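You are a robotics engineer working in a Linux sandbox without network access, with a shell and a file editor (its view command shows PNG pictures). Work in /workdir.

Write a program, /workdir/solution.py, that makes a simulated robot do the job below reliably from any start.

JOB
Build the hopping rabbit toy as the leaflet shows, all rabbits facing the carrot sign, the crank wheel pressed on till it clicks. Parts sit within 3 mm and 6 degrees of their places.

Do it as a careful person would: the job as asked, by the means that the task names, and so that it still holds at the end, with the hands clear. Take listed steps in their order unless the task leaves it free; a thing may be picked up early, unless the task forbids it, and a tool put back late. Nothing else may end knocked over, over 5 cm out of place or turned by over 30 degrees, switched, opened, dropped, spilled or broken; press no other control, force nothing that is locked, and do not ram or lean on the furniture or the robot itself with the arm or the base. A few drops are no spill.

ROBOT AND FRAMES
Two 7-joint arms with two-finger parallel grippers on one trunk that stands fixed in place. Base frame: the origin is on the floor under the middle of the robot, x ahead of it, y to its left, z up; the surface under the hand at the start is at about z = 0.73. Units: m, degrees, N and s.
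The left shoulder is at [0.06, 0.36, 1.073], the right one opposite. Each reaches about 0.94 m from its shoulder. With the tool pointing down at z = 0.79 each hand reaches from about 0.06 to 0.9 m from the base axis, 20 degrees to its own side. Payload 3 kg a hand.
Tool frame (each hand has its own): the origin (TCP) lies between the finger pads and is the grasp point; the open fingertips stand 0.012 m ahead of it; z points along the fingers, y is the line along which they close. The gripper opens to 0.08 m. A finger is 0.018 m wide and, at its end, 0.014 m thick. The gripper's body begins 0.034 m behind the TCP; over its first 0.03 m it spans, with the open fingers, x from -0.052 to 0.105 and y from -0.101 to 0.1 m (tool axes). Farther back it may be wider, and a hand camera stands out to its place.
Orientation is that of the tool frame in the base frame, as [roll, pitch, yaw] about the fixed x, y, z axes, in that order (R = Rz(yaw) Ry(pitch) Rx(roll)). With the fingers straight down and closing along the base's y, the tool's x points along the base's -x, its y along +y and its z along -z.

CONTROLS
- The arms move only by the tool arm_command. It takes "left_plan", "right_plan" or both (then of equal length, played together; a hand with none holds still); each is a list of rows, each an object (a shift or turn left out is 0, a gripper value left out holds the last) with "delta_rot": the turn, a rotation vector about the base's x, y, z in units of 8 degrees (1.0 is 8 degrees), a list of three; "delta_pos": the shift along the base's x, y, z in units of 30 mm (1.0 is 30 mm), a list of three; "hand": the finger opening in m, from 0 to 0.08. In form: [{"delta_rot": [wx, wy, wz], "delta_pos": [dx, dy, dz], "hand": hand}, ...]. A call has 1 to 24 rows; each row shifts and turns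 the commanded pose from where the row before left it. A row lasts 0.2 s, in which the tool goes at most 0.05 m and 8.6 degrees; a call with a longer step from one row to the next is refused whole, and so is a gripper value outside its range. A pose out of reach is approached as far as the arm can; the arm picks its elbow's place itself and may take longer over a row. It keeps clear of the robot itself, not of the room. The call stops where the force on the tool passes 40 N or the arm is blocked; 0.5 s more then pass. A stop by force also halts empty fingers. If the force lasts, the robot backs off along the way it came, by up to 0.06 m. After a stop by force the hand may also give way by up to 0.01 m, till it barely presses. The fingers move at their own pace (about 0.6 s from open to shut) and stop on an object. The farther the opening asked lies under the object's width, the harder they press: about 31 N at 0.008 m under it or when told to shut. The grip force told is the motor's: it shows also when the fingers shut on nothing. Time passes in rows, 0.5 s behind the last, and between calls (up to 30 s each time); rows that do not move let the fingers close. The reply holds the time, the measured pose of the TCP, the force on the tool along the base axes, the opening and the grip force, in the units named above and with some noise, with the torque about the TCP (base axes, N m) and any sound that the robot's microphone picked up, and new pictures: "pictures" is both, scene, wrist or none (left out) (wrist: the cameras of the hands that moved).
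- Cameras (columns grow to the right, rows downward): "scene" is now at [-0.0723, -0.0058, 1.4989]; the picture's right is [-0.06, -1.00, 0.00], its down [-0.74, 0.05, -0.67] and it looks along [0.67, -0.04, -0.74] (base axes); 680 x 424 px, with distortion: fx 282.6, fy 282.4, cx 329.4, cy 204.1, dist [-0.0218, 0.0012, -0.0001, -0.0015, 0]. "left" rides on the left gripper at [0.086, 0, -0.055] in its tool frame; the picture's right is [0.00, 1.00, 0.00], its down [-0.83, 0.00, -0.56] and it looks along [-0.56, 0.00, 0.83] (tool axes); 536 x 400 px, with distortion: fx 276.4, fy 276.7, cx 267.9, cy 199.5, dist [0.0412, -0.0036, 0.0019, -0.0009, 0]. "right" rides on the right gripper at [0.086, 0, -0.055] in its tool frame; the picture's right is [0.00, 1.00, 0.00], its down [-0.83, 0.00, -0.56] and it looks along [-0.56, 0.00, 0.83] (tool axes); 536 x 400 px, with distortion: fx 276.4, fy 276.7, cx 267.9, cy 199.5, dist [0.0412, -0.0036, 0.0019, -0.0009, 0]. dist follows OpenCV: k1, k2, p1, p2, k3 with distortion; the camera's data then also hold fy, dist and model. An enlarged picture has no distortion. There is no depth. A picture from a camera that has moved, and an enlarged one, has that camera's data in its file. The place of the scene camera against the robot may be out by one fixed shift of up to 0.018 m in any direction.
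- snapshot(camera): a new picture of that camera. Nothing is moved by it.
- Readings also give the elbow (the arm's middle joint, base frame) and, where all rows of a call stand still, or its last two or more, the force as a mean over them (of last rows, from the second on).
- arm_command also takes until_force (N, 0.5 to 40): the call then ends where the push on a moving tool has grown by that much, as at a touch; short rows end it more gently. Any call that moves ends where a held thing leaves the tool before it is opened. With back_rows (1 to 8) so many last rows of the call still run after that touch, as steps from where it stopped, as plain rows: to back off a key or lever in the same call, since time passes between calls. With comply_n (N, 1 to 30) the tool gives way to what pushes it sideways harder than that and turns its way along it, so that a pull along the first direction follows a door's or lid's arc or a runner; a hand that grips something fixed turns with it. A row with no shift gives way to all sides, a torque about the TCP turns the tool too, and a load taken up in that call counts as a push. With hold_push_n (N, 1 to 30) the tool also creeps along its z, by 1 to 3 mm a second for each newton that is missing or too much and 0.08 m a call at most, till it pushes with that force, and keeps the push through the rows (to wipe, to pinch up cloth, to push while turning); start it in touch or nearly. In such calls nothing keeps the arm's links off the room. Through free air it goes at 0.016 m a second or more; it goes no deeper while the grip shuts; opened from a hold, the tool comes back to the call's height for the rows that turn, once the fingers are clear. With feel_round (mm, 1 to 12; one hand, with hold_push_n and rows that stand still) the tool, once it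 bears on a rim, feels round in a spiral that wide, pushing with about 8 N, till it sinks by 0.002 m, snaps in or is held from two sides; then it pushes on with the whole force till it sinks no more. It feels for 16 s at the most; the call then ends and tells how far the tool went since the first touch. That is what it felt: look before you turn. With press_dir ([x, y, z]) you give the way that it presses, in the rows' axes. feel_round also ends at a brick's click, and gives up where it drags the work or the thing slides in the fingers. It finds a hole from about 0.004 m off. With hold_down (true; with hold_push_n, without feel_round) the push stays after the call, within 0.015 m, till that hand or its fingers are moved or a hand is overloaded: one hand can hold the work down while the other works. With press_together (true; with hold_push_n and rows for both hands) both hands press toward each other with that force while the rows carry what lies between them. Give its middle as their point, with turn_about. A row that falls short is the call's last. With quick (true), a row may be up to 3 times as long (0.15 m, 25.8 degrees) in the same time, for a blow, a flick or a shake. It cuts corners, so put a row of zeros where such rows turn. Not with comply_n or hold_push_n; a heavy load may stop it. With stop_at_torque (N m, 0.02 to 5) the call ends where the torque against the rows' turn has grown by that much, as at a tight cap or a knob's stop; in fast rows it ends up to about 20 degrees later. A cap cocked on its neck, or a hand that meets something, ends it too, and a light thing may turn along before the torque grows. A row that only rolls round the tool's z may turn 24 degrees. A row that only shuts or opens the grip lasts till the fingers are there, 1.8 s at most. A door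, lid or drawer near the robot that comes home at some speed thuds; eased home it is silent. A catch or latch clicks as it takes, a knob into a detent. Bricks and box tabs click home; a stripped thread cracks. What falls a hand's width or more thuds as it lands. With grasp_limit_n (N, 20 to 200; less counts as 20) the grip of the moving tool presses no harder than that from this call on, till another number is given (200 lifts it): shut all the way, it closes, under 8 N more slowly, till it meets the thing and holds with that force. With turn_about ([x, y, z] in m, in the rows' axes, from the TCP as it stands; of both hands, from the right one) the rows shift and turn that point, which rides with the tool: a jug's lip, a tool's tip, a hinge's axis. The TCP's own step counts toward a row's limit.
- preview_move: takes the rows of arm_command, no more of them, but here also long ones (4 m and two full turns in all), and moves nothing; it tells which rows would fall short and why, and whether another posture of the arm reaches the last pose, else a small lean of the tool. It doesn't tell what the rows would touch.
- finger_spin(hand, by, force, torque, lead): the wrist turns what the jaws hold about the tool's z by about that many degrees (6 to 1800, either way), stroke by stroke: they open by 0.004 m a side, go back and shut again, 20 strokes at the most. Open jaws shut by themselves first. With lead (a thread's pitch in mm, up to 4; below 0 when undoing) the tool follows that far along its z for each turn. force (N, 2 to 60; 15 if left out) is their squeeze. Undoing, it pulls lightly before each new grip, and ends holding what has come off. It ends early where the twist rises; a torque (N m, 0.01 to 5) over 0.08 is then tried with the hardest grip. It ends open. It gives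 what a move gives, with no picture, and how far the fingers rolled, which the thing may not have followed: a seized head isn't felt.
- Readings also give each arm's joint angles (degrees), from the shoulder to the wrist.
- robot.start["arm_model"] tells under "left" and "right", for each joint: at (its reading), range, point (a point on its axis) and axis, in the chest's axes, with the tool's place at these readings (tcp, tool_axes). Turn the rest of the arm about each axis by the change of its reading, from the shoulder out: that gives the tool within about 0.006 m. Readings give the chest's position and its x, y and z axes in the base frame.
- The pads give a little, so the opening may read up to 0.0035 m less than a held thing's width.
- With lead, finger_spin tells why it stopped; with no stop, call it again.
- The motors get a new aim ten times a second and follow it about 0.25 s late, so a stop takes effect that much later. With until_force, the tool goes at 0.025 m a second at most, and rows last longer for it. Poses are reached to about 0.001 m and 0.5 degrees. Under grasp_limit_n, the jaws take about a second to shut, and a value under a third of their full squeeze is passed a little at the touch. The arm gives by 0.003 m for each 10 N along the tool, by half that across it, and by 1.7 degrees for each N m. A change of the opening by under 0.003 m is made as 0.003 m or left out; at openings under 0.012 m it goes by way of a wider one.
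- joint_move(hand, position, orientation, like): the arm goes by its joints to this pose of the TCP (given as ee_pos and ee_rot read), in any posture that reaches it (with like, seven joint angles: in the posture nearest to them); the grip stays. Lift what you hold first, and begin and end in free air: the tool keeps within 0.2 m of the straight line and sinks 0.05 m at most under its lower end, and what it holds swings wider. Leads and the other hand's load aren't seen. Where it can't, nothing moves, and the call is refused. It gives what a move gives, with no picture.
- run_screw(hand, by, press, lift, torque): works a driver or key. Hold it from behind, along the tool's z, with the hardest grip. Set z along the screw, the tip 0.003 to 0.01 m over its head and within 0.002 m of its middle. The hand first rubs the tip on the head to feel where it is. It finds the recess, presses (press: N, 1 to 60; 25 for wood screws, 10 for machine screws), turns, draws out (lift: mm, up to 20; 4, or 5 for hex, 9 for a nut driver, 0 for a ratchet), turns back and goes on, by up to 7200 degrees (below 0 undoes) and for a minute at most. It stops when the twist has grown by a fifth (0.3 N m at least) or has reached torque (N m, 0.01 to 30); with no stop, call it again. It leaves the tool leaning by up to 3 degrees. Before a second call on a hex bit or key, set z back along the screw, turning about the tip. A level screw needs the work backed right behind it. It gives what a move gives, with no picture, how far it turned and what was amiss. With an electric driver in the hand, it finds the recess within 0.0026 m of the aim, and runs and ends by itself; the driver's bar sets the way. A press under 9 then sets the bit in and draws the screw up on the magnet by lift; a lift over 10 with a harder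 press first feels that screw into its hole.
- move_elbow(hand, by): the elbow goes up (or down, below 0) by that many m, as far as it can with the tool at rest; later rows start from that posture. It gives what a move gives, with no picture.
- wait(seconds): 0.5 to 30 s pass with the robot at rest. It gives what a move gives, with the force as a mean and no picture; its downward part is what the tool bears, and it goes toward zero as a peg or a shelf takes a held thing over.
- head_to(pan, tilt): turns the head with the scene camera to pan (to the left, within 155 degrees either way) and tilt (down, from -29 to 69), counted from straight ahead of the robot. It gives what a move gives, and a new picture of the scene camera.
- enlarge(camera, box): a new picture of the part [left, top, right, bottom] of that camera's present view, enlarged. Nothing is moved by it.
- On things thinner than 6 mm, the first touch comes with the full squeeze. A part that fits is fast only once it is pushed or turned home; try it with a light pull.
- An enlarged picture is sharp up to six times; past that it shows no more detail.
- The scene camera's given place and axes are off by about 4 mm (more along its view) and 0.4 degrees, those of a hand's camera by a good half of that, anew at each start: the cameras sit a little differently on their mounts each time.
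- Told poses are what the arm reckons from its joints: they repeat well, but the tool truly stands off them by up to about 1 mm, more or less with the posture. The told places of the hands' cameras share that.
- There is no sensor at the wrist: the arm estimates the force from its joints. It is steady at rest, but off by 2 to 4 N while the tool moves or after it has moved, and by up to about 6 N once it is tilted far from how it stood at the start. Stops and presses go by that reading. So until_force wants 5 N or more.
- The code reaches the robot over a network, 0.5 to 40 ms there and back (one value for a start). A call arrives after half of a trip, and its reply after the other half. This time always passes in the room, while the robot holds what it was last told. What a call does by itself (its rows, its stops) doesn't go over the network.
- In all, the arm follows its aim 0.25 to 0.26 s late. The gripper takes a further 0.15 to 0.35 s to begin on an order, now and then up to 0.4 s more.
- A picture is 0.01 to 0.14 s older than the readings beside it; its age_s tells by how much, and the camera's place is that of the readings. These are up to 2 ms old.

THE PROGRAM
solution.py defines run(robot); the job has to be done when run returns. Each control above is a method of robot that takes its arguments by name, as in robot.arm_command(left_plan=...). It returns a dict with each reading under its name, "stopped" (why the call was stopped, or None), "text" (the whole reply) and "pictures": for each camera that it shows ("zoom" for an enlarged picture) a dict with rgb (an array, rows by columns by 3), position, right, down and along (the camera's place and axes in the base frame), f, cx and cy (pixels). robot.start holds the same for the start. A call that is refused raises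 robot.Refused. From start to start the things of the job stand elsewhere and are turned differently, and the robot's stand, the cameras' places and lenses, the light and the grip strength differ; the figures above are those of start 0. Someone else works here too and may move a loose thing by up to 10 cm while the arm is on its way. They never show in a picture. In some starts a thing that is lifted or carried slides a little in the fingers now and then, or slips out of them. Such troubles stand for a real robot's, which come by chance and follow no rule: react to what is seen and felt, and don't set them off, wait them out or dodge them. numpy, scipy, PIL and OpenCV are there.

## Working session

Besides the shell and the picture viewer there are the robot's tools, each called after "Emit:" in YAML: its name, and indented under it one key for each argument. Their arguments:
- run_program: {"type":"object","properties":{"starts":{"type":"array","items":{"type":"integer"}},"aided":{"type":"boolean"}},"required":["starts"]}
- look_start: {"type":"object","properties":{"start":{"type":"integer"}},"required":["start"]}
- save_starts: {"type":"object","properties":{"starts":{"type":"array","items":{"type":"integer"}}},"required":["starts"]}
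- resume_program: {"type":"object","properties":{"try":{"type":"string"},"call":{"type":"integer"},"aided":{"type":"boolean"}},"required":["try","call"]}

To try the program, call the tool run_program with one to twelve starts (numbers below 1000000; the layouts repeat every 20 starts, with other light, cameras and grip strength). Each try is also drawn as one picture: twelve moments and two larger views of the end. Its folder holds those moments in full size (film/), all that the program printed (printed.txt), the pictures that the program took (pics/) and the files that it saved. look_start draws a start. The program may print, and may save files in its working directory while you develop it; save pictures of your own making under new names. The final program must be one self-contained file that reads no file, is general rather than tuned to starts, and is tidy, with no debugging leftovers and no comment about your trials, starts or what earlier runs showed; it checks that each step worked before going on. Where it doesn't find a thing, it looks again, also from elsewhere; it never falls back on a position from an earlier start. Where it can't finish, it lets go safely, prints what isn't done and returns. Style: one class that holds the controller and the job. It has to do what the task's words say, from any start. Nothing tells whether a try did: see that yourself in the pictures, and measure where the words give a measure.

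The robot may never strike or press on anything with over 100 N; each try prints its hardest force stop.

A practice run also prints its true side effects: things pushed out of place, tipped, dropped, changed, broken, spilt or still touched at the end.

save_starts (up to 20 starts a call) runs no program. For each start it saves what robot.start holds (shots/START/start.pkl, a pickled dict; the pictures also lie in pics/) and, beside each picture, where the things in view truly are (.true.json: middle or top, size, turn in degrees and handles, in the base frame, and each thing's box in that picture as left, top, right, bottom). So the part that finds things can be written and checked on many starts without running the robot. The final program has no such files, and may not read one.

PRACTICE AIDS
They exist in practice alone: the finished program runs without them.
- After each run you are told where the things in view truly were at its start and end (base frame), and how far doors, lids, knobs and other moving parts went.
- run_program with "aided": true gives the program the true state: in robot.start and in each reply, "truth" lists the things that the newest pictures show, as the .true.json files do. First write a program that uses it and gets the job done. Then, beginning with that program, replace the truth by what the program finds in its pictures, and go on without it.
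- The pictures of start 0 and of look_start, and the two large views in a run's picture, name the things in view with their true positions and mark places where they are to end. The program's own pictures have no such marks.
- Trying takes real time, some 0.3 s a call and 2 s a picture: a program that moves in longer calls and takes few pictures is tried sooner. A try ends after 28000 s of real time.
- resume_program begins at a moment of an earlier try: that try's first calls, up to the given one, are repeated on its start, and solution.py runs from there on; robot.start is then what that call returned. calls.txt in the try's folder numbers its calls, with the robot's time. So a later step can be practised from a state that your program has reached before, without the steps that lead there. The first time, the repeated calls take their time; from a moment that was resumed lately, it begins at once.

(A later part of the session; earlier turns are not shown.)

```bash
cd /workdir && cat src/10_geom.py src/20_kit.py
```

```text
"""Builds the hopping rabbit toy.

Every part is known by its shape. Its pose is found by fitting the shape's edges to
the cameras' pictures, in its holder, in the fingers and on the toy.

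Lengths are in mm and angles in degrees. A pose is a 4 x 4 matrix. The axes of the mat,
the toy and each upright part are: x away from the reader, y to the left, z up.
"""
from collections import namedtuple
from contextlib import suppress
from functools import cache
from itertools import islice, product

import cv2
import numpy as np
from numpy.linalg import inv as inverse
from scipy.ndimage import gaussian_filter1d
from scipy.spatial.transform import Rotation


# ---------------------------------------------------------------- poses

def shift(x=0.0, y=0.0, z=0.0):
    pose = np.eye(4)
    pose[:3, 3] = x, y, z
    return pose


def turn(x=0.0, y=0.0, z=0.0):
    """The turn by this rotation vector."""
    pose = np.eye(4)
    pose[:3, :3] = Rotation.from_rotvec([x, y, z], degrees=True).as_matrix()
    return pose


def spun(count):
    """So many even turns about z."""
    return [turn(z=360 * index / count) for index in range(count)]


def step(six):
    return shift(*six[:3]) @ turn(*six[3:])


def rotation_vector(matrix):
    return Rotation.from_matrix(matrix[:3, :3]).as_rotvec(degrees=True)


def offset(pose, origin):
    """Shift and turn of a pose in the axes of another, as six numbers."""
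    relative = inverse(origin) @ pose
    return np.r_[relative[:3, 3], rotation_vector(relative)]


def carry(pose, points):
    return points @ pose[:3, :3].T + pose[:3, 3]


def unit(vectors):
    return vectors / np.maximum(np.linalg.norm(vectors, axis=-1, keepdims=True), 1e-9)


def heading(pose):
    return np.degrees(np.arctan2(pose[1, 0] - pose[0, 1], pose[0, 0] + pose[1, 1]))


def tilt(pose):
    return np.degrees(np.arccos(np.clip(pose[2, 2], -1, 1)))


def levelled(pose):
    return shift(*pose[:3, 3]) @ turn(z=heading(pose))


def squared(pose):
    """The pose, made exactly upright if it nearly is."""
    return levelled(pose) if tilt(pose) < 4 else pose


def raised(pose, height):
    return shift(z=height) @ pose


@cache
def aimed(yaw, lean=0.0):
    """A tool that points down, leaning away from its camera, which at yaw 0 is on the robot's side."""
    return turn(z=yaw) @ turn(y=-lean) @ np.diag([-1.0, 1.0, -1.0, 1.0])


def backed(tool, way, straight=False):
    """The tool moved straight back along itself, or else up in the plane of its pads."""
    return shift(*way * unit(-tool[:3, 2] if straight else [0, 0, 1] - tool[2, 1] * tool[:3, 1])) @ tool


def rows_between(start, goal, pace, angle):
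    """Even rows of an arm's plan, none longer than the pace or the angle."""
    way, spin = goal[:3, 3] - start[:3, 3], rotation_vector(goal @ inverse(start))
    count = int(max(1, np.ceil(np.linalg.norm(way) / pace), np.ceil(np.linalg.norm(spin) / angle)))
    return [{"delta_pos": list(way / count / 30), "delta_rot": list(spin / count / 8)}] * count


# ---------------------------------------------------------------- shapes

Prism = namedtuple("Prism", "rings low high frame taper centre radius")
Shape = namedtuple("Shape", "prisms ends normals sharp corners")

ALONG_Z = np.eye(4)
ALONG_Y = np.array([[-1.0, 0, 0, 0], [0, 0, 1, 0], [0, 1, 0, 0], [0, 0, 0, 1]])
ALONG_X = np.array([[0.0, 0, 1, 0], [1, 0, 0, 0], [0, 1, 0, 0], [0, 0, 0, 1]])


def rectangle(width, height, u=0.0, v=0.0):
    return np.array([[-1, -1], [1, -1], [1, 1], [-1, 1]]) * [width / 2, height / 2] + [u, v]


def circle(radius, u=0.0, v=0.0, sides=32):
    angles = np.arange(sides) * 2 * np.pi / sides
    return radius * np.c_[np.cos(angles), np.sin(angles)] + [u, v]


def rounded(width, height, radius):
    arcs = np.radians(np.arange(4)[:, None] * 90 + 180 + np.linspace(0, 90, 5))
    middles = rectangle(width - 2 * radius, height - 2 * radius)[:, None]
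    return (middles + radius * np.stack([np.cos(arcs), np.sin(arcs)], -1)).reshape(-1, 2)


def mirrored(right_half):
    half = np.array(right_half, float)
    return np.vstack([half, half[half[:, 0] > 0][::-1] * [-1, 1]])


def prism(outline, low, high, frame=ALONG_Z, holes=(), taper=(1.0, 1.0)):
    """An anticlockwise outline drawn out from low to high along the frame's z."""
    outline = np.array(outline, float)
    middle = (outline.min(0) + outline.max(0)) / 2
    radius = np.hypot(np.linalg.norm(outline - middle, axis=1).max(), (high - low) / 2)
    centre = carry(frame, np.r_[middle, (low + high) / 2])
    return Prism([outline] + [hole[::-1] for hole in holes], low, high, frame, taper, centre, radius)


def block(x, y, z):
    return prism(rectangle(x[1] - x[0], y[1] - y[0], np.mean(x), np.mean(y)), *z)


def prism_edges(body):
    """Each edge as its ends, the normals of its two faces, and whether it is a crease."""
    edges = []
    up = np.array([0.0, 0.0, 1.0])
    for index, ring in enumerate(body.rings):
        middle = ring.mean(0)
        low, high = (np.c_[middle + (ring - middle) * (1 if index else scale), np.full(len(ring), z)]
                     for scale, z in zip(body.taper, (body.low, body.high)))
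        sides = unit(np.cross(np.roll(low, -1, 0) - low, high - low))
        for i, side in enumerate(sides):
            j = (i + 1) % len(ring)
            edges.append((low[i], low[j], -up, -up if index else side, True))
            edges.append((high[i], high[j], up, up if index else side, True))
            if index == 0:
                edges.append((low[i], high[i], sides[i - 1], side, sides[i - 1] @ side < 0.87))
    spin = body.frame[:3, :3]
    return [(carry(body.frame, np.array([a, b])), np.array([spin @ m, spin @ n]), crease)
            for a, b, m, n, crease in edges]


def shape(*prisms, lines=None):
    """Prisms as one rigid thing; with lines, these stand for its edges."""
    if lines is None:
        edges = [edge for body in prisms for edge in prism_edges(body)]
    else:
        edges = [(np.array(line, float), np.zeros((2, 3)), True) for line in lines]
    ends, normals, sharp = (np.array(column) for column in zip(*edges))
    return Shape(prisms, ends, normals, sharp, np.unique(ends.reshape(-1, 3).round(2), axis=0))


def joined(*placed):
    """The (shape, pose) pairs as one shape."""
    prisms = [body._replace(frame=pose @ body.frame, centre=carry(pose, body.centre))
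              for thing, pose in placed for body in thing.prisms]
    return Shape(prisms, np.vstack([carry(pose, thing.ends) for thing, pose in placed]),
                 np.vstack([thing.normals @ pose[:3, :3].T for thing, pose in placed]),
                 np.concatenate([thing.sharp for thing, _ in placed]),
                 np.vstack([carry(pose, thing.corners) for thing, pose in placed]))


def hidden_by(body, points, eye):
    """Which of the points the prism hides from the eye (all in the prism's frame)."""
    ray = eye - points
    rise = np.where(np.abs(ray[:, 2]) < 1e-9, 1e-9, ray[:, 2])
    caps = np.sort((np.array([[body.low], [body.high]]) - points[:, 2]) / rise, axis=0)
    enter, leave = np.maximum(caps[0], 0.3 / np.linalg.norm(ray, axis=1)), np.minimum(caps[1], 1.0)
    start = (points + ray * enter[:, None])[:, None, :2]
    run = (ray * (leave - enter)[:, None])[:, None, :2] + [1e-5, 1.7e-5]
    middle = body.rings[0].mean(0)
    rings = [middle + (body.rings[0] - middle) * min(body.taper)] + body.rings[1:]
    corner = np.vstack(rings)
    side = np.vstack([np.roll(ring, -1, 0) for ring in rings]) - corner
    gap = corner - start
    cross = run[..., 0] * side[:, 1] - run[..., 1] * side[:, 0]
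    cross = np.where(np.abs(cross) < 1e-12, 1e-12, cross)
    on_ray = (gap[..., 0] * side[:, 1] - gap[..., 1] * side[:, 0]) / cross
    on_side = (gap[..., 0] * run[..., 1] - gap[..., 1] * run[..., 0]) / cross
    crossing = (on_ray > 0) & (on_side >= 0) & (on_side < 1)
    return (leave > enter) & ((crossing & (on_ray < 1)).any(1) | (crossing.sum(1) % 2 == 1))


def in_sight(points, eye, scene):
    """Which points the eye, or each its own eye, sees past the scene's (shape, pose) pairs."""
    seen = np.ones(len(points), bool)
    eye = np.broadcast_to(eye, points.shape)
    ray, reach = unit(points - eye), np.linalg.norm(points - eye, axis=1)
    for thing, pose in scene:
        for body in thing.prisms:
            centre = carry(pose, body.centre) - eye
            aside = centre - ray * np.clip((ray * centre).sum(1), 0, reach)[:, None]
            near = seen & ((aside * aside).sum(1) < body.radius ** 2)
            if near.any():
                back = inverse(pose @ body.frame)
                seen[near] = ~hidden_by(body, carry(back, points[near]), carry(back, eye[near]))
    return seen


def inside(points, scene):
    return ~in_sight(points, points + 0.2, scene)


def collide(one, other):
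    """Whether an edge of either scene runs into a solid of the other."""
    for edges, solids in ((one, other), (other, one)):
        ends = np.vstack([carry(pose, thing.ends) for thing, pose in edges])
        if not in_sight(ends[:, 0], ends[:, 1], solids).all():
            return True
    return False


def resting(thing, pose, height):
    """The pose, moved up or down till the thing's lowest corner is at this height."""
    return raised(pose, height - carry(pose, thing.corners)[:, 2].min())


def bounding_ball(thing):
    middle = (thing.corners.min(0) + thing.corners.max(0)) / 2
    return middle, np.linalg.norm(thing.corners - middle, axis=1).max()


def filling(thing, count):
    """Points spread through the thing."""
    points = np.random.default_rng(0).uniform(thing.corners.min(0), thing.corners.max(0), (40 * count, 3))
    return points[inside(points, [(thing, np.eye(4))])][:count]


# ---------------------------------------------------------------- the kit

WALL_Y = 100.0
CAM_Y = (66.0, 12.0, -42.0)
CARROT_Y = -82.0
CAM_RADIUS = 20.0
CAM_CENTRES = ((0.0, -7.0), (6.06, 3.5), (-6.06, 3.5))

PLINTH = shape(prism(rounded(100, 250, 6), 0, 18, holes=[rectangle(44.5, 5.5, 0, y) for y in (WALL_Y, -WALL_Y)]))
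WALL = shape(prism(mirrored([
    (19.5, 0), (22, 3.5), (22, 11), (40, 11), (40, 51), (29, 93), (23, 93), (23, 104.5), (20.5, 108),
    (13.5, 108), (11, 104.5), (11, 93), (7.8, 93), (4.35, 89), (4.35, 45)]), -2.5, 2.5, ALONG_Y))
SHAFT = shape(
    prism(circle(4), -126.4, -124, ALONG_Y, taper=(0.62, 1)),
    prism(circle(4), -124, 111, ALONG_Y),
    prism(circle(4), 111, 112, ALONG_Y, taper=(1, 0.74)),
    prism(circle(8), 88, 94.1, ALONG_Y),
    prism(circle(8), 94.1, 96.4, ALONG_Y, taper=(1, 0.74)),
    prism(circle(8), -94.1, -88, ALONG_Y),
    prism(circle(8), -96.4, -94.1, ALONG_Y, taper=(0.74, 1)),
    *[prism(circle(CAM_RADIUS, -x, z), y - 7.2, y + 7.2, ALONG_Y) for y, (x, z) in zip(CAM_Y, CAM_CENTRES)])
CRANK = shape(
    prism(circle(22, sides=48), -0.8, 0, ALONG_Y, holes=[circle(4.8)], taper=(1, 0.962)),
    prism(circle(22, sides=48), -16.3, -0.8, ALONG_Y),
    prism(circle(22, sides=48), -17.1, -16.3, ALONG_Y, taper=(0.962, 1)),
    prism(circle(5, 0, -14), -39, -17.1, ALONG_Y))
DECK = shape(prism(rounded(58, 228, 4.3), 0, 10, holes=(
    [rectangle(12.6, 5.6, x, y) for x in (17, -17) for y in (WALL_Y, -WALL_Y)]
    + [rectangle(16.4, 16.4, 0, y) for y in CAM_Y] + [rectangle(5.4, 10.4, 0, CARROT_Y)])))
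GUIDE = shape(
    prism(rectangle(16, 16), 0, 2.5, taper=(13 / 16, 1)),
    prism(rectangle(16, 16), 2.5, 14),
    prism(rectangle(22, 22), 14, 26, holes=[rectangle(11.4, 11.4)]))
RABBIT = shape(
    prism(rectangle(8, 8), 0, 1.6, taper=(0.63, 1)),
    prism(rectangle(8, 8), 1.6, 70),
    prism([(-15.5, 62), (9.5, 62), (12.1, 63.4), (15.6, 66.4), (19, 65.5), (22.3, 66.8), (23.8, 70.1),
           (22.6, 73.6), (19, 74.9), (18.2, 80.5), (13.8, 85.7), (8.1, 88.8), (-1.6, 89.2), (-2.5, 94.3),
           (0.8, 100.6), (2.9, 107.6), (2.8, 112.1), (0.1, 113.7), (-3.2, 110.5), (-6.3, 105.1), (-8, 111.4),
           (-10.4, 114.3), (-13.1, 111.3), (-13.8, 104.6), (-12.9, 96.2), (-17.7, 94.6), (-21.5, 90.9),
           (-22.7, 86.9), (-21, 82.7), (-16.9, 80.2), (-12.4, 79.8), (-13.1, 74.1), (-11.4, 68.4),
           (-15.6, 67.8), (-17.9, 66.5), (-18, 63.6)], -2.5, 2.5, ALONG_X))
CARROT = shape(prism(mirrored([
    (3.5, 0), (4.8, 2.5), (4.8, 13), (6.5, 13), (10.5, 43), (8, 51), (4, 51), (11, 69), (4, 64), (0, 74)]), -2.5, 2.5, ALONG_X))
MAT = shape(block((-160, 160), (-350, 350), (-20, 0)))
HOLDERS = shape(
    *[block((48, 92), (y + side - 3, y + side + 3), (0, 14)) for y in (190, 245) for side in (5.9, -5.9)],
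    *[prism(rectangle(22.8, 22.8, -70, y), 0, 26, holes=[rectangle(8.8, 8.8, -70, y)]) for y in (170, 242, 314)],
    *[prism(rectangle(31, 31, -70, y), 0, 8, holes=[rectangle(17, 17, -70, y)]) for y in (-185, -240, -295)],
    *[block((-56, -34), (y - 4, y + 4), (0, 26)) for y in (104, -104)],
    *[block((x - 3.1, x + 3.1), (y - 4, y + 4), (26, 34)) for x in (-52.8, -37.2) for y in (104, -104)],
    *[block((x - 3, x + 3), (-302, -278), (0, 14)) for x in (64.1, 75.9)],
    *[block((-151, -93), (y - 5, y + 5), (0, 10)) for y in (40, -62)],
    *[block((x - 3, x + 3), (-207.5, -189.5), (0, 6)) for x in (51, 89)],
    block((62, 78), (-226.5, -216.5), (0, 3)))

BOARD = joined((MAT, np.eye(4)), (HOLDERS, np.eye(4)))
TABLE_Z = -20.0
TABLE = shape(block((-300, 500), (-900, 900), (-60, TABLE_Z)))
LEAFLET = shape(prism([(-450, 30), (-205, 30), (-300, 260), (-450, 260)], -350, 350, ALONG_Y))

# A grip is the usual way to take an upright part; a pinch is a pair of faces to take it by from any side.
Grip = namedtuple("Grip", "side point yaw leans")
Pinch = namedtuple("Pinch", "point yaw width roll", defaults=(0,))
# within: how well it must be lined up along x and y; sunk: how deep it stands in its holder;
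# twins: moves that leave it the same; rests: turns after which it can be laid on a flat top.
Kind = namedtuple("Kind", "shape form width within sunk twins rests grips pinches")
WALLS = Kind(WALL, "flat", 5, (0.6, 0.15), 14, spun(2), [(90, 0, 0)],
             [Grip("left", (-17, 0, 79), 0, (0, 15)), Grip("right", (-17, 0, 79), 0, (0, 35))],
             [Pinch((0, 0, 100), 90, 46), Pinch((-17, 0, 100), 90, 12), Pinch((0, 0, 7), 90, 44),
              *[Pinch((x, 0, z), 0, 5) for x, z in ((-17, 79), (-17, 98), (-30, 45), (-30, 20), (0, 10))]])
SHAFTS = Kind(SHAFT, "round", 8, (0.6, 0.6), 8, spun(1), [(0, 0, 0)],
              [Grip("left", (0, 39, 0), -90, (0, 0)), Grip("right", (0, -65, 0), 90, (0, 0))],
              [Pinch((0, y, 0), 90, 8) for y in (39, -15, -65)])
CRANKS = Kind(CRANK, "round", 43, None, 0, spun(1), [(0, 0, 0), (-90, 0, 0), (180, 0, 0)],
              [Grip("right", (0, -11, -4), -90, (-15, -15))],
              [Pinch((0, -14, 0), 90, 43, roll) for roll in range(0, 180, 15)])
DECKS = Kind(DECK, "solid", 58, (0.6, 0.15), 0, [np.eye(4), shift(z=10) @ turn(y=180)], [(0, 0, 0)],
             [Grip("left", (0, 22, 5), -90, (0, 0)), Grip("right", (0, -22, 5), 90, (0, 0))],
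             [*[Pinch((0, y, 5), 90, 58) for y in (22, -22, 85, -85)], Pinch((19, 0, 5), 90, 10, 90)])
GUIDES = Kind(GUIDE, "solid", 22, (0.4, 0.4), 8, spun(4), [(0, 0, 0), (0, 90, 0), (0, 105, 0), (0, 180, 0)],
              [Grip(side, (0, 0, 24), 0, (0, 30)) for side in ("right", "left")],
              [Pinch((0, 0, 21), 0, 22), Pinch((0, 0, 26), 0, 22), Pinch((-5, 0, 20), 0, 22), Pinch((0, 0, 7), 0, 16),
               Pinch((0, 0, 13), 90, 26, 90)])
RABBITS = Kind(RABBIT, "flat", 5, (0.4, 0.4), 26, spun(1), [(0, 90, 0), (0, -90, 0)],
               [Grip("left", (0, -2, 83), -90, (15, 45))],
               [Pinch((0, -2, 83), 90, 5), *[Pinch((0, 0, z), yaw, 8) for z in (45, 28, 10) for yaw in (0, 90)],
                Pinch((0, 3, 68), 0, 41.5)])
CARROTS = Kind(CARROT, "flat", 5, (0.15, 0.6), 14, spun(2), [(0, 90, 0)],
               [Grip("right", (0, 0, 44), 90, (30, 40))],
               [Pinch((0, 0, 43), 0, 21), Pinch((0, 0, 4), 0, 9.6), Pinch((0, 0, 44), 90, 5), Pinch((0, 0, 20), 90, 5)])

# home: on the mat; seat: on the plinth; depth: how far it goes into its parent.
Part = namedtuple("Part", "kind home seat parent depth")
PARTS = {
    "right wall": Part(WALLS, (70, 190, 0), (0, -WALL_Y, 7), "plinth", 11),
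    "left wall": Part(WALLS, (70, 245, 0), (0, WALL_Y, 7), "plinth", 11),
    "cam shaft": Part(SHAFTS, (-45, 0, 30), (0, 0, 56), "plinth", 52),
    "crank wheel": Part(CRANKS, (70, -189.5, 22), (0, -112, 56), "cam shaft", 14),
    "deck": Part(DECKS, (-122, 0, 10), (0, 0, 100), "plinth", 15),
    "left guide": Part(GUIDES, (-70, -185, 0), (0, CAM_Y[0], 96), "deck", 14),
    "middle guide": Part(GUIDES, (-70, -240, 0), (0, CAM_Y[1], 96), "deck", 14),
    "right guide": Part(GUIDES, (-70, -295, 0), (0, CAM_Y[2], 96), "deck", 14),
    "yellow rabbit": Part(RABBITS, (-70, 314, 0), (0, CAM_Y[2], 69), "right guide", 53),
    "pink rabbit": Part(RABBITS, (-70, 242, 0), (0, CAM_Y[1], 69), "middle guide", 53),
    "white rabbit": Part(RABBITS, (-70, 170, 0), (0, CAM_Y[0], 69), "left guide", 53),
    "carrot sign": Part(CARROTS, (70, -290, 0), (0, CARROT_Y, 97), "deck", 13),
}
SHAPES = {"mat": BOARD, "plinth": PLINTH, **{name: part.kind.shape for name, part in PARTS.items()}}
HOMES = {"mat": (0, 0, 0), "plinth": (60, 0, 0), **{name: part.home for name, part in PARTS.items()}}
KIT = joined((MAT, np.eye(4)), *[(SHAPES[name], shift(*HOMES[name])) for name in ("plinth", *PARTS)])


# ---------------------------------------------------------------- the hand

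GROOVE = 3.7
HAND = shape(block((-24, 24), (-102, 102), (-100, -33)), block((-53, -24), (-19, 19), (-80, -37)),
             block((24, 92), (-19, 19), (-88, -63)),
             prism([(-73, -64), (-92, -51), (-112, -75), (-92, -89)], -19, 19, ALONG_Y),
             prism(circle(50, sides=8), -280, -100))
WRIST = shape(block((-55, 55), (-55, 55), (-55, 55)))
HAND_UNDERSIDE = np.array(
    [(x, y, -34) for x in (-22, 22) for y in range(-100, 101, 25)]
    + [(x, y, z) for x, z in ((-52, -38), (74, -64), (92, -52), (111, -75)) for y in (-18, 18)], float)


@cache
def fingers(gap):
    side_view = np.array([(0, 10.7), (0, -5.8), (7.5, -5.8), (8, -36), (36, -36), (16, -5), (15.5, 10.7)])
    finger = shape(prism(side_view + [gap / 2, 0], -10, 10, ALONG_X))
    return joined((finger, np.eye(4)), (finger, turn(z=180)))


def pad_edges(gap):
    """The edges of the black pads that the hand's camera sees best."""
    one = np.array([[(9, 9.75, -5.24), (9, 9.75, 9.96)], [(9, 1, 9.96), (9, 9.5, 9.96)],
                    [(-8.8, 1, -5.24), (-8.8, 6, -5.24)]]) + [0, gap / 2, 0]
    return shape(lines=np.vstack([one, one * [1, -1, 1]]))


def cube(centre, half):
    return centre + half * (np.indices((2, 2, 2)).reshape(3, -1).T * 2 - 1)
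```

```bash
cd /workdir && cat src/30_vision.py
```

```text
# ---------------------------------------------------------------- pictures

View = namedtuple("View", "image camera focal centre dist scene")
Fit = namedtuple("Fit", "pose match")
# How far a thing may be off: the spread of its shifts and turns, the spans from which its edges are
# drawn in, and the shift and the turn within a plane over which it is sought if it is not there.
Leeway = namedtuple("Leeway", "spread spans reach angle plane", defaults=(0, 0, ALONG_Z))
PLAUSIBLE, FOUND, SURE = 0.35, 0.6, 0.85


def told_camera(picture):
    camera = shift(*np.multiply(picture["position"], 1000))
    axes = np.stack([picture["right"], picture["down"], picture["along"]], 1)
    camera[:3, :3] = Rotation.from_matrix(axes).as_matrix()
    return camera


def as_view(picture, camera, scene=()):
    focal = np.array([picture["f"], picture.get("fy", picture["f"])])
    centre = np.array([picture["cx"], picture["cy"]]) - 0.5
    return View(picture["rgb"].astype(np.float32), camera, focal, centre, picture.get("dist", np.zeros(5)), scene)


def project(view, points):
    """Pixel coordinates and depths of points given in the base frame."""
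    local = (points - view.camera[:3, 3]) @ view.camera[:3, :3]
    depth = np.maximum(local[..., 2], 1e-3)
    x, y = np.clip(local[..., 0] / depth, -5, 5), np.clip(local[..., 1] / depth, -5, 5)
    k1, k2, p1, p2, k3 = view.dist
    r = np.minimum(x * x + y * y, 4)
    bulge = 1 + r * (k1 + r * (k2 + r * k3))
    bent = np.stack([x * bulge + 2 * p1 * x * y + p2 * (r + 2 * x * x),
                     y * bulge + p1 * (r + 2 * y * y) + 2 * p2 * x * y], -1)
    return bent * view.focal + view.centre, local[..., 2]


def in_frame(view, pixels, margin):
    height, width = view.image.shape[:2]
    return ((pixels > margin) & (pixels < np.array([width, height]) - 1 - margin)).all(-1)


def box_around(view, points, margin=16, least=0.2):
    """The part of the picture to enlarge for these points, or None if that gains nothing."""
    size = np.array(view.image.shape[1::-1])
    pixels = project(view, points)[0]
    low, high = np.maximum(pixels.min(0) - margin, 0), np.minimum(pixels.max(0) + margin, size)
    share = max(((high - low) / size).max(), least)
    if share > 0.85 or (high <= low).any():
        return None
    corner = np.clip((low + high - share * size) / 2, 0, size - share * size)
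    return [int(value) for value in np.r_[corner, corner + share * size]]


def sample(image, pixels):
    flat = pixels.reshape(len(pixels), -1, 2).astype(np.float32)
    values = cv2.remap(image, flat, None, cv2.INTER_LINEAR, borderMode=cv2.BORDER_REPLICATE)
    return values.reshape(*pixels.shape[:-1], -1)


def colour_at(view, points):
    return sample(view.image, project(view, points)[0])


def edge_points(thing, pose, view, others=(), spacing=7.0):
    """Points on the thing's visible edges (in its frame), and the edges' normals in the picture."""
    eye = view.camera[:3, 3]
    sight = unit(carry(inverse(pose), eye) - thing.ends.mean(1))
    facing = np.einsum("efk,ek->ef", thing.normals, sight)
    front = facing >= 0
    drawn = (front[:, 0] != front[:, 1]) | (thing.sharp & (facing.min(1) >= 0))
    ends = thing.ends[drawn]
    pixels, depth = project(view, carry(pose, ends))
    length = np.linalg.norm(pixels[:, 1] - pixels[:, 0], axis=1) * (depth.max(1) > 10)
    total = np.r_[0, np.cumsum(np.minimum(length, 4000))]
    marks = np.arange(spacing / 2, total[-1], spacing)
    edge = np.searchsorted(total, marks) - 1
    part = (marks - total[edge]) / np.diff(total)[edge]
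    run = ends[edge, 1] - ends[edge, 0]
    points = ends[edge, 0] + run * part[:, None]
    pixels, depth = project(view, carry(pose, points))
    keep = in_frame(view, pixels, 4) & (depth > 20)
    keep[keep] = in_sight(carry(pose, points[keep]), eye, [(thing, pose), *others, *view.scene])
    tangent = unit(project(view, carry(pose, points[keep] + 0.05 * unit(run[keep])))[0] - pixels[keep])
    return points[keep], tangent[:, ::-1] * [1, -1]


def edges_near(view, pixels, normals, span):
    """Along each normal the four best steps in colour: their distances and strengths."""
    across = np.arange(-span - 3, span + 3.1, 0.5)
    along = np.linspace(-3, 3, 5)
    tangents = normals[:, ::-1] * [-1, 1]
    grid = (pixels[:, None, None] + across[:, None, None] * normals[:, None, None]
            + along[:, None] * tangents[:, None, None])
    slope = gaussian_filter1d(sample(view.image, grid).mean(2), 1.6, axis=1, order=1)
    strength = 2 * np.linalg.norm(slope, axis=2)
    before, here, after = strength[:, :-2], strength[:, 1:-1], strength[:, 2:]
    peaks = np.where((here > before) & (here >= after) & (here > 2.5), here, 0)
    place = across[1:-1] + 0.25 * (before - after) / np.minimum(before - 2 * here + after, -1e-6)
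    best = np.argsort(-peaks / (1 + (across[1:-1] / span) ** 2), axis=1)[:, :4]
    return np.take_along_axis(place, best, 1), np.take_along_axis(peaks, best, 1)


def pixel_slopes(view, pose, points, normals):
    """How far the points move along their normals for a small shift and turn of the pose."""
    to_camera = inverse(view.camera) @ pose
    local = carry(to_camera, points)
    flat = normals * view.focal / local[:, 2:]
    push = np.c_[flat, -(flat * local[:, :2]).sum(1) / local[:, 2]] @ to_camera[:3, :3]
    return np.c_[push, np.radians(np.cross(points, push))]


def best_change(slopes, place, trust, reach, stiffness, away):
    """The small change of pose that puts most points on an edge, out of many starting guesses."""
    likely = inverse((slopes.T / reach ** 2) @ slopes * 12 / len(reach) + stiffness)
    changes = np.random.default_rng(0).standard_normal((32, 6)) @ np.linalg.cholesky(likely).T
    changes[0] = 0
    products = (slopes[:, :, None] * slopes[:, None]).reshape(-1, 36)
    for share in np.geomspace(0.3, 0.08, 8):
        scale = np.maximum(reach * share, 0.7)
        closeness = 1 / (1 + ((place - (changes @ slopes.T)[..., None]) / scale[:, None]) ** 2)
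        pull = trust * closeness ** 2
        weight = pull.max(2) / (4 * scale ** 2)
        target = place[np.arange(len(place)), pull.argmax(2)]
        score = (trust * closeness).max(2).sum(1) / 4 - ((changes + away) @ stiffness * (changes + away)).sum(1)
        changes = np.linalg.solve((weight @ products).reshape(-1, 6, 6) + stiffness,
                                  ((weight * target) @ slopes - stiffness @ away)[..., None])[..., 0]
    return changes[score.argmax()]


def fit(thing, guess, views, spread, others=(), spans=(2.5, 0.8), prior=None):
    """Draws the thing's edges onto those in the views, from up to the spans away.

    The spread tells how far the pose may be from the prior, in the prior's shifts and turns.
    """
    prior = guess if prior is None else prior
    pose, match = guess, 0.0
    stiffness = np.diag(np.asarray(spread, float) ** -2.0)
    for span in spans:
        rows = []
        for view in views:
            points, normals = edge_points(thing, pose, view, others)
            if len(points):
                pixels, depth = project(view, carry(pose, points))
                reach = float(np.clip(span * view.focal[0] / np.median(depth), 2, 30))
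                place, strength = edges_near(view, pixels, normals, reach)
                rows.append((pixel_slopes(view, pose, points, normals), place, strength, np.full(len(points), reach)))
        if not rows:
            return Fit(guess, 0.0)
        slopes, place, strength, reach = (np.concatenate(column) for column in zip(*rows))
        change = best_change(slopes, place, strength / (strength + 6), reach, stiffness, offset(pose, prior))
        pose = pose @ step(change)
        miss = np.abs(place - (slopes @ change)[:, None])
        match = ((miss < 1.2) & (strength > 0)).any(1).sum() / (len(miss) + 5)
    return Fit(pose, match)


def edge_field(image):
    """Per pixel, the edge's normal as a doubled angle, of length 1 where the edge is plain."""
    light = cv2.GaussianBlur(np.sqrt(image + 10), (0, 0), 0.8)
    across, down = (cv2.Sobel(light, cv2.CV_32F, *order, scale=1 / 8) for order in ((1, 0), (0, 1)))
    parts = np.dstack([(across ** 2 - down ** 2).sum(2), (2 * across * down).sum(2), (across ** 2 + down ** 2).sum(2)])
    parts = cv2.GaussianBlur(parts, (0, 0), 0.8)
    return cv2.GaussianBlur(parts[..., :2] / (parts[..., 2:] + 0.15), (0, 0), 0.8)


def coarse(view, point, grain):
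    """The view scaled down till a pixel covers about the grain at this point."""
    size = np.array(view.image.shape[1::-1])
    small = (size * min(np.linalg.norm(point - view.camera[:3, 3]) / grain / view.focal[0], 1)).round().astype(int)
    return view._replace(image=cv2.resize(view.image, tuple(small), interpolation=cv2.INTER_AREA),
                         focal=view.focal * small / size, centre=(view.centre + 0.5) * small / size - 0.5)


def search(thing, guesses, view, reach, others=(), count=3, grain=1.0, plane=np.eye(4)):
    """The poses whose edges best meet the picture's, from the guesses shifted along the plane's x and y.

    The grain is the size of the smallest detail to go by.
    """
    centre = carry(guesses[0], thing.corners.mean(0))
    view = coarse(view, centre, grain)
    field = np.pad(edge_field(view.image), ((1, 1), (1, 1), (0, 0)))
    pitch = 2.0 * np.linalg.norm(centre - view.camera[:3, 3]) / view.focal[0]
    line = np.arange(-(reach // pitch), reach // pitch + 1) * pitch
    shifts = np.stack(np.meshgrid(line, line), -1).reshape(-1, 2) @ plane[:3, :2].T
    found = []
    for guess in guesses:
        points, normals = edge_points(thing, guess, view, others, spacing=2.0)
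        if len(points) < 12:
            continue
        some = np.unique(np.linspace(0, len(points) - 1, 100).astype(int))
        points, (across, down) = carry(guess, points[some]), normals[some].T
        seen = sample(field, project(view, points + shifts[:, None])[0] + 1)
        score = (seen[..., 0] @ (across ** 2 - down ** 2) + seen[..., 1] @ (2 * across * down)) / (len(points) + 10)
        grid = score.reshape(len(line), -1).astype(np.float32)
        peaks = np.flatnonzero(grid == cv2.dilate(grid, np.ones((5, 5))))
        found += [(score[i], shift(*shifts[i]) @ guess) for i in peaks[np.argsort(-score[peaks])[:count]]]
    best = []
    for _, pose in sorted(found, key=lambda entry: -entry[0]):
        if len(best) < count and all(apart(thing, pose, other) > 2 * pitch for other in best):
            best.append(pose)
    return best


def apart(thing, one, other):
    """How far the thing's corners are at most between two poses."""
    return np.linalg.norm(carry(one - other, thing.corners), axis=1).max()


def best_fit(thing, guesses, views, spread, others, spans):
    fits = [fit(thing, guess, views, spread, others, spans) for guess in guesses]
    return max(fits, key=lambda found: found.match, default=Fit(None, 0.0))


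def find(thing, guess, views, others, leeway):
    """Fits the thing; where it is not plainly at the guess, seeks it in the first view."""
    spread, spans, reach, angle, plane = leeway
    found = fit(thing, guess, views, spread, others, spans)
    if reach and found.match < SURE:
        grain = max(reach / 50, 1.0)
        steps = int(np.radians(angle) * np.abs(thing.corners @ plane[:3, :2]).max() / (3 * grain)) + 1
        guesses = [guess @ turn(*spin * plane[:3, 2]) for spin in np.linspace(-angle, angle, 2 * steps + 1)]
        guesses = search(thing, guesses, views[0], reach, others, grain=grain, plane=guess @ plane)
        sought = best_fit(thing, guesses, views, spread, others, spans)
        if sought.match > found.match + 0.05:
            return sought
    return found


def find_mat(view, height):
    """The rough pose of the green mat, with the brown plinth on its far half, and how well it agrees."""
    cell, origin = 10.0, np.array([-100.0, -1000.0])
    rows, columns = np.mgrid[:160, :200]
    pixels = project(view, np.dstack([origin[0] + rows * cell, origin[1] + columns * cell, 0 * rows + height]))[0]
    red, green, _ = np.moveaxis(sample(view.image, pixels), 2, 0)
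    tint = np.where(in_frame(view, pixels, 0), (green - red) / (green + red + 10), np.nan)
    tint = np.nan_to_num(np.clip((tint - np.nanmedian(tint)) / 0.08 - 1, -1, 1), nan=-0.5).astype(np.float32)
    best = -np.inf, None
    ahead, aside = np.mgrid[-45:46, -45:46] * cell
    for yaw in range(-180, 180, 3):
        x, y = np.moveaxis(np.dstack([ahead, aside]) @ turn(z=yaw)[:2, :2], 2, 0)
        mat, rim = (abs(x) < 160) & (abs(y) < 350), (abs(x) < 200) & (abs(y) < 390)
        plinth = (abs(x - 70) < 50) & (abs(y) < 125)
        pattern = (2.0 * mat - rim - 2.0 * plinth).astype(np.float32)
        score = cv2.matchTemplate(tint, pattern, cv2.TM_CCORR) / rim.sum()
        place = np.unravel_index(score.argmax(), score.shape)
        if score[place] > best[0]:
            best = score[place], shift(*(origin + (np.array(place) + 45) * cell), height) @ turn(z=yaw)
    return best[::-1]


# ---------------------------------------------------------------- things that lie anywhere

CELL = 1.5
# What a part can lie on: how far its colour can be trusted, how much it counts if a spot is too bright,
# and its colour over that of the area which is sampled for it.
Ground = namedtuple("Ground", "thing trust by_brightness tone", defaults=(0, 1))
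GROUNDS = (Ground(PLINTH, 0.4, 0.55, (1.9, 1.0, 0.85)), Ground(DECK, 0.4), Ground(HOLDERS, 0.4),
           Ground(MAT, 1, 0.3), Ground(TABLE, 1, 0.3))


def covered(view, scene, margin=2):
    """The pixels within the margin of the scene's solids."""
    mask = np.zeros(view.image.shape[:2], np.uint8)
    for thing, pose in scene:
        for body in thing.prisms:
            corners = np.array([(*corner, z) for corner in body.rings[0] for z in (body.low, body.high)])
            pixels, depth = project(view, carry(pose @ body.frame, corners))
            if depth.min() > 0:
                cv2.fillConvexPoly(mask, cv2.convexHull(pixels.round().astype(np.int32)), 1)
    return cv2.dilate(mask, np.ones((2 * margin + 1, 2 * margin + 1))) > 0


def overhead(view, mat):
    """The mat and the table beside it, redrawn as if the camera looked straight down; NaN where they are not in sight."""
    eye = carry(inverse(mat), view.camera[:3, 3])
    x, y = np.meshgrid(np.arange(-195, 400, CELL), np.arange(650, -650, -CELL))
    image = np.where(covered(view, view.scene, 12)[..., None], np.nan, view.image)
    image[[0, -1]] = image[:, [0, -1]] = np.nan
    image = sample(image, project(view, carry(mat, np.dstack([x, y, 0 * x])))[0])
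    centre = (eye[:2] - [x[0, 0], y[0, 0]]) * [1, -1] / CELL
    return View(image, mat @ shift(*eye) @ turn(x=180), np.full(2, eye[2] / CELL), centre, np.zeros(5), ())


def oddness(view, mat, parts):
    """An overhead view that is 1 where the colour is not that of what should lie there, below 0 where it is, else 0."""
    view = overhead(view, mat)
    seen = np.isfinite(view.image[..., 0])
    on_mat = covered(view, [(MAT, mat @ np.diag([0.98, 0.99, 0, 1]))], 0)
    on_table = ~covered(view, [(MAT, mat), (LEAFLET, mat @ np.diag([1, 2, 0, 1]))])
    parts = sorted(parts, key=lambda part: -carry(part[1], part[0].corners)[:, 2].max())
    layers = [(covered(view, [part]), part[0]) for part in parts]
    layers += [(covered(view, [(HOLDERS, mat)], 1), HOLDERS), (on_mat, MAT), (on_table, TABLE)]
    free, distance, least = seen.copy(), np.ones(seen.shape), np.zeros(seen.shape)
    for area, thing in layers:
        ground = next((ground for ground in GROUNDS if ground.thing is thing), None)
        sampled = on_mat & seen if thing is PLINTH else area & free
        if ground and sampled.any():
            usual = np.median(view.image[sampled], 0) * ground.tone
            shade = np.minimum(view.image.sum(2, keepdims=True) / usual.sum(), 1)
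            change = np.log((view.image + 10) / (shade * usual + 10))
            tint = np.linalg.norm((change[..., ::2] - change[..., 1:2]) * np.sqrt(shade), axis=2)
            distance[area] = np.fmin(distance, np.maximum(tint, ground.by_brightness * change.mean(2)))[area]
            least[area & free] = -ground.trust
        free &= ~area
    odd = np.clip((distance - 0.22) / 0.05, least, least < 0)
    return view._replace(image=cv2.medianBlur(odd.astype(np.float32), 5))


def heat(odd, size):
    return cv2.GaussianBlur(np.maximum(odd.image, 0), (0, 0), size / 4)


def odd_spots(odd, scene, size, count=3):
    """The points of the scene that lie behind the largest odd patches."""
    eye, warmth = odd.camera[:3, 3], heat(odd, size)
    peaks = np.argwhere((warmth == cv2.dilate(warmth, np.ones((int(size), int(size))))) & (warmth > 0.04))
    for row, column in peaks[np.argsort(-warmth[tuple(peaks.T)])[:count]]:
        ground = carry(odd.camera, CELL * np.r_[[column, row] - odd.centre, odd.focal[0]])
        ray = eye + (ground - eye) * np.linspace(0.3, 1.2, 300)[:, None]
        yield ray[in_sight(ray, eye, scene).argmin()]


def silhouette_scores(points, spins, centres, odd, grain):
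    """How well the points cover the odd pixels, for each spin about each centre."""
    origin, depth = project(odd, centres.mean(0))
    pixels = project(odd, points @ spins.inv().as_matrix() + centres.mean(0))[0] - origin
    grain *= odd.focal[0] / max(depth, 1)
    cells = (pixels / grain).round().astype(int)
    low, size = cells.min((0, 1)), np.ptp(cells, axis=(0, 1)) + 1
    masks = np.zeros((len(spins), *size), np.float32)
    masks[np.arange(len(spins))[:, None], cells[..., 0] - low[0], cells[..., 1] - low[1]] = 1
    grid = (np.indices(size).reshape(2, -1).T + low) * grain
    patches = sample(cv2.GaussianBlur(odd.image, (0, 0), grain / 3), project(odd, centres)[0][:, None] + grid)[..., 0]
    return masks.reshape(len(spins), -1) @ patches.T


def by_silhouettes(thing, twins, spot, odds, random, count=30):
    """The poses, in front of the spot as the first view sees it, in which the thing best covers the odd pixels."""
    points, radius = filling(thing, 800), bounding_ball(thing)[1]
    middle, back = points.mean(0), odds[0].camera[:3, 3] - spot
    centres = spot + np.outer(random.uniform(-0.03, 0.4, 4000), back) + random.uniform(-1, 1, (4000, 3)) * (radius / 3 + 5)
    warmth = sum(np.sqrt(sample(heat(odd, radius), project(odd, centres)[0])[:, 0]) for odd in odds)

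    def ranked(spins, centres, cells):
        scores = sum(silhouette_scores(points - middle, spins, centres, odd, radius / cells) for odd in odds)
        return ((scores[i].max(), spins[i], centres[scores[i].argmax()]) for i in np.argsort(-scores.max(1)))

    found, alike = [], Rotation.from_matrix(np.array(twins)[:, :3, :3])
    for score, spin, centre in ranked(Rotation.random(4000, random), centres[np.argsort(-warmth)[:600]], 10):
        if all((other.inv() * spin * alike).magnitude().min() > 0.35 for _, other, _ in found):
            found.append((score, spin, centre))
        if len(found) == count:
            break
    for angle, way in ((7, 0.08), (4, 0.05), (2, 0.03)):
        found = [next(ranked(Rotation.from_rotvec(random.normal(0, angle, (60, 3)), degrees=True) * spin,
                             centre + random.normal(0, way * radius, (60, 3)), 16)) for _, spin, centre in found]
    found.sort(key=lambda entry: -entry[0])
    return [shift(*centre) @ turn(*spin.as_rotvec(degrees=True)) @ shift(*-middle) for _, spin, centre in found]


def evidence(thing, poses, view, known):
    """For each pose, the share of the thing's edges that the picture shows and that no known thing accounts for."""
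    view = coarse(view, carry(poses[0], thing.corners.mean(0)), 0.4)
    view = view._replace(image=cv2.medianBlur(view.image, 5))
    unclaimed, shares = np.ones(view.image.shape[:2], np.float32), np.zeros(len(poses))
    for other, pose in known:
        for pixel in project(view, carry(pose, edge_points(other, pose, view, known, 3)[0]))[0]:
            cv2.circle(unclaimed, pixel.round().astype(int), 3, 0, -1)
    for index, pose in enumerate(poses):
        points, normals = edge_points(thing, pose, view, known, 4.0)
        if len(points):
            pixels = project(view, carry(pose, points))[0]
            place, strength = edges_near(view, pixels, normals, 3)
            shown = ((np.abs(place[:, 0]) < 1) & (strength[:, 0] > 0)) @ sample(unclaimed, pixels)[:, 0]
            whole = len(edge_points(thing, pose, view._replace(scene=()), (), 4.0)[0])
            shares[index] = shown / (0.7 * len(points) + 0.3 * whole + 15)
    return shares


def likeliest(thing, guesses, views, known):
    """Fits the thing from each rough guess; gives the pose that the views bear out best and that is not within known things."""
    middle, radius = bounding_ball(thing)
    views, points = [coarse(view, carry(guesses[0], middle), max(0.5, radius / 100)) for view in views], filling(thing, 300)
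    poses = [fit(thing, guess, views, (8, 8, 8, 12, 12, 12), known, (6, 3, 1.5, 0.8)).pose for guess in guesses]
    shares = np.prod([evidence(thing, poses, view, known) for view in views], 0) ** (1 / len(views))
    shares *= [(1 - inside(carry(raised(pose, 3), points), known).mean()) ** 3 for pose in poses]
    return Fit(poses[shares.argmax()], shares.max())
```

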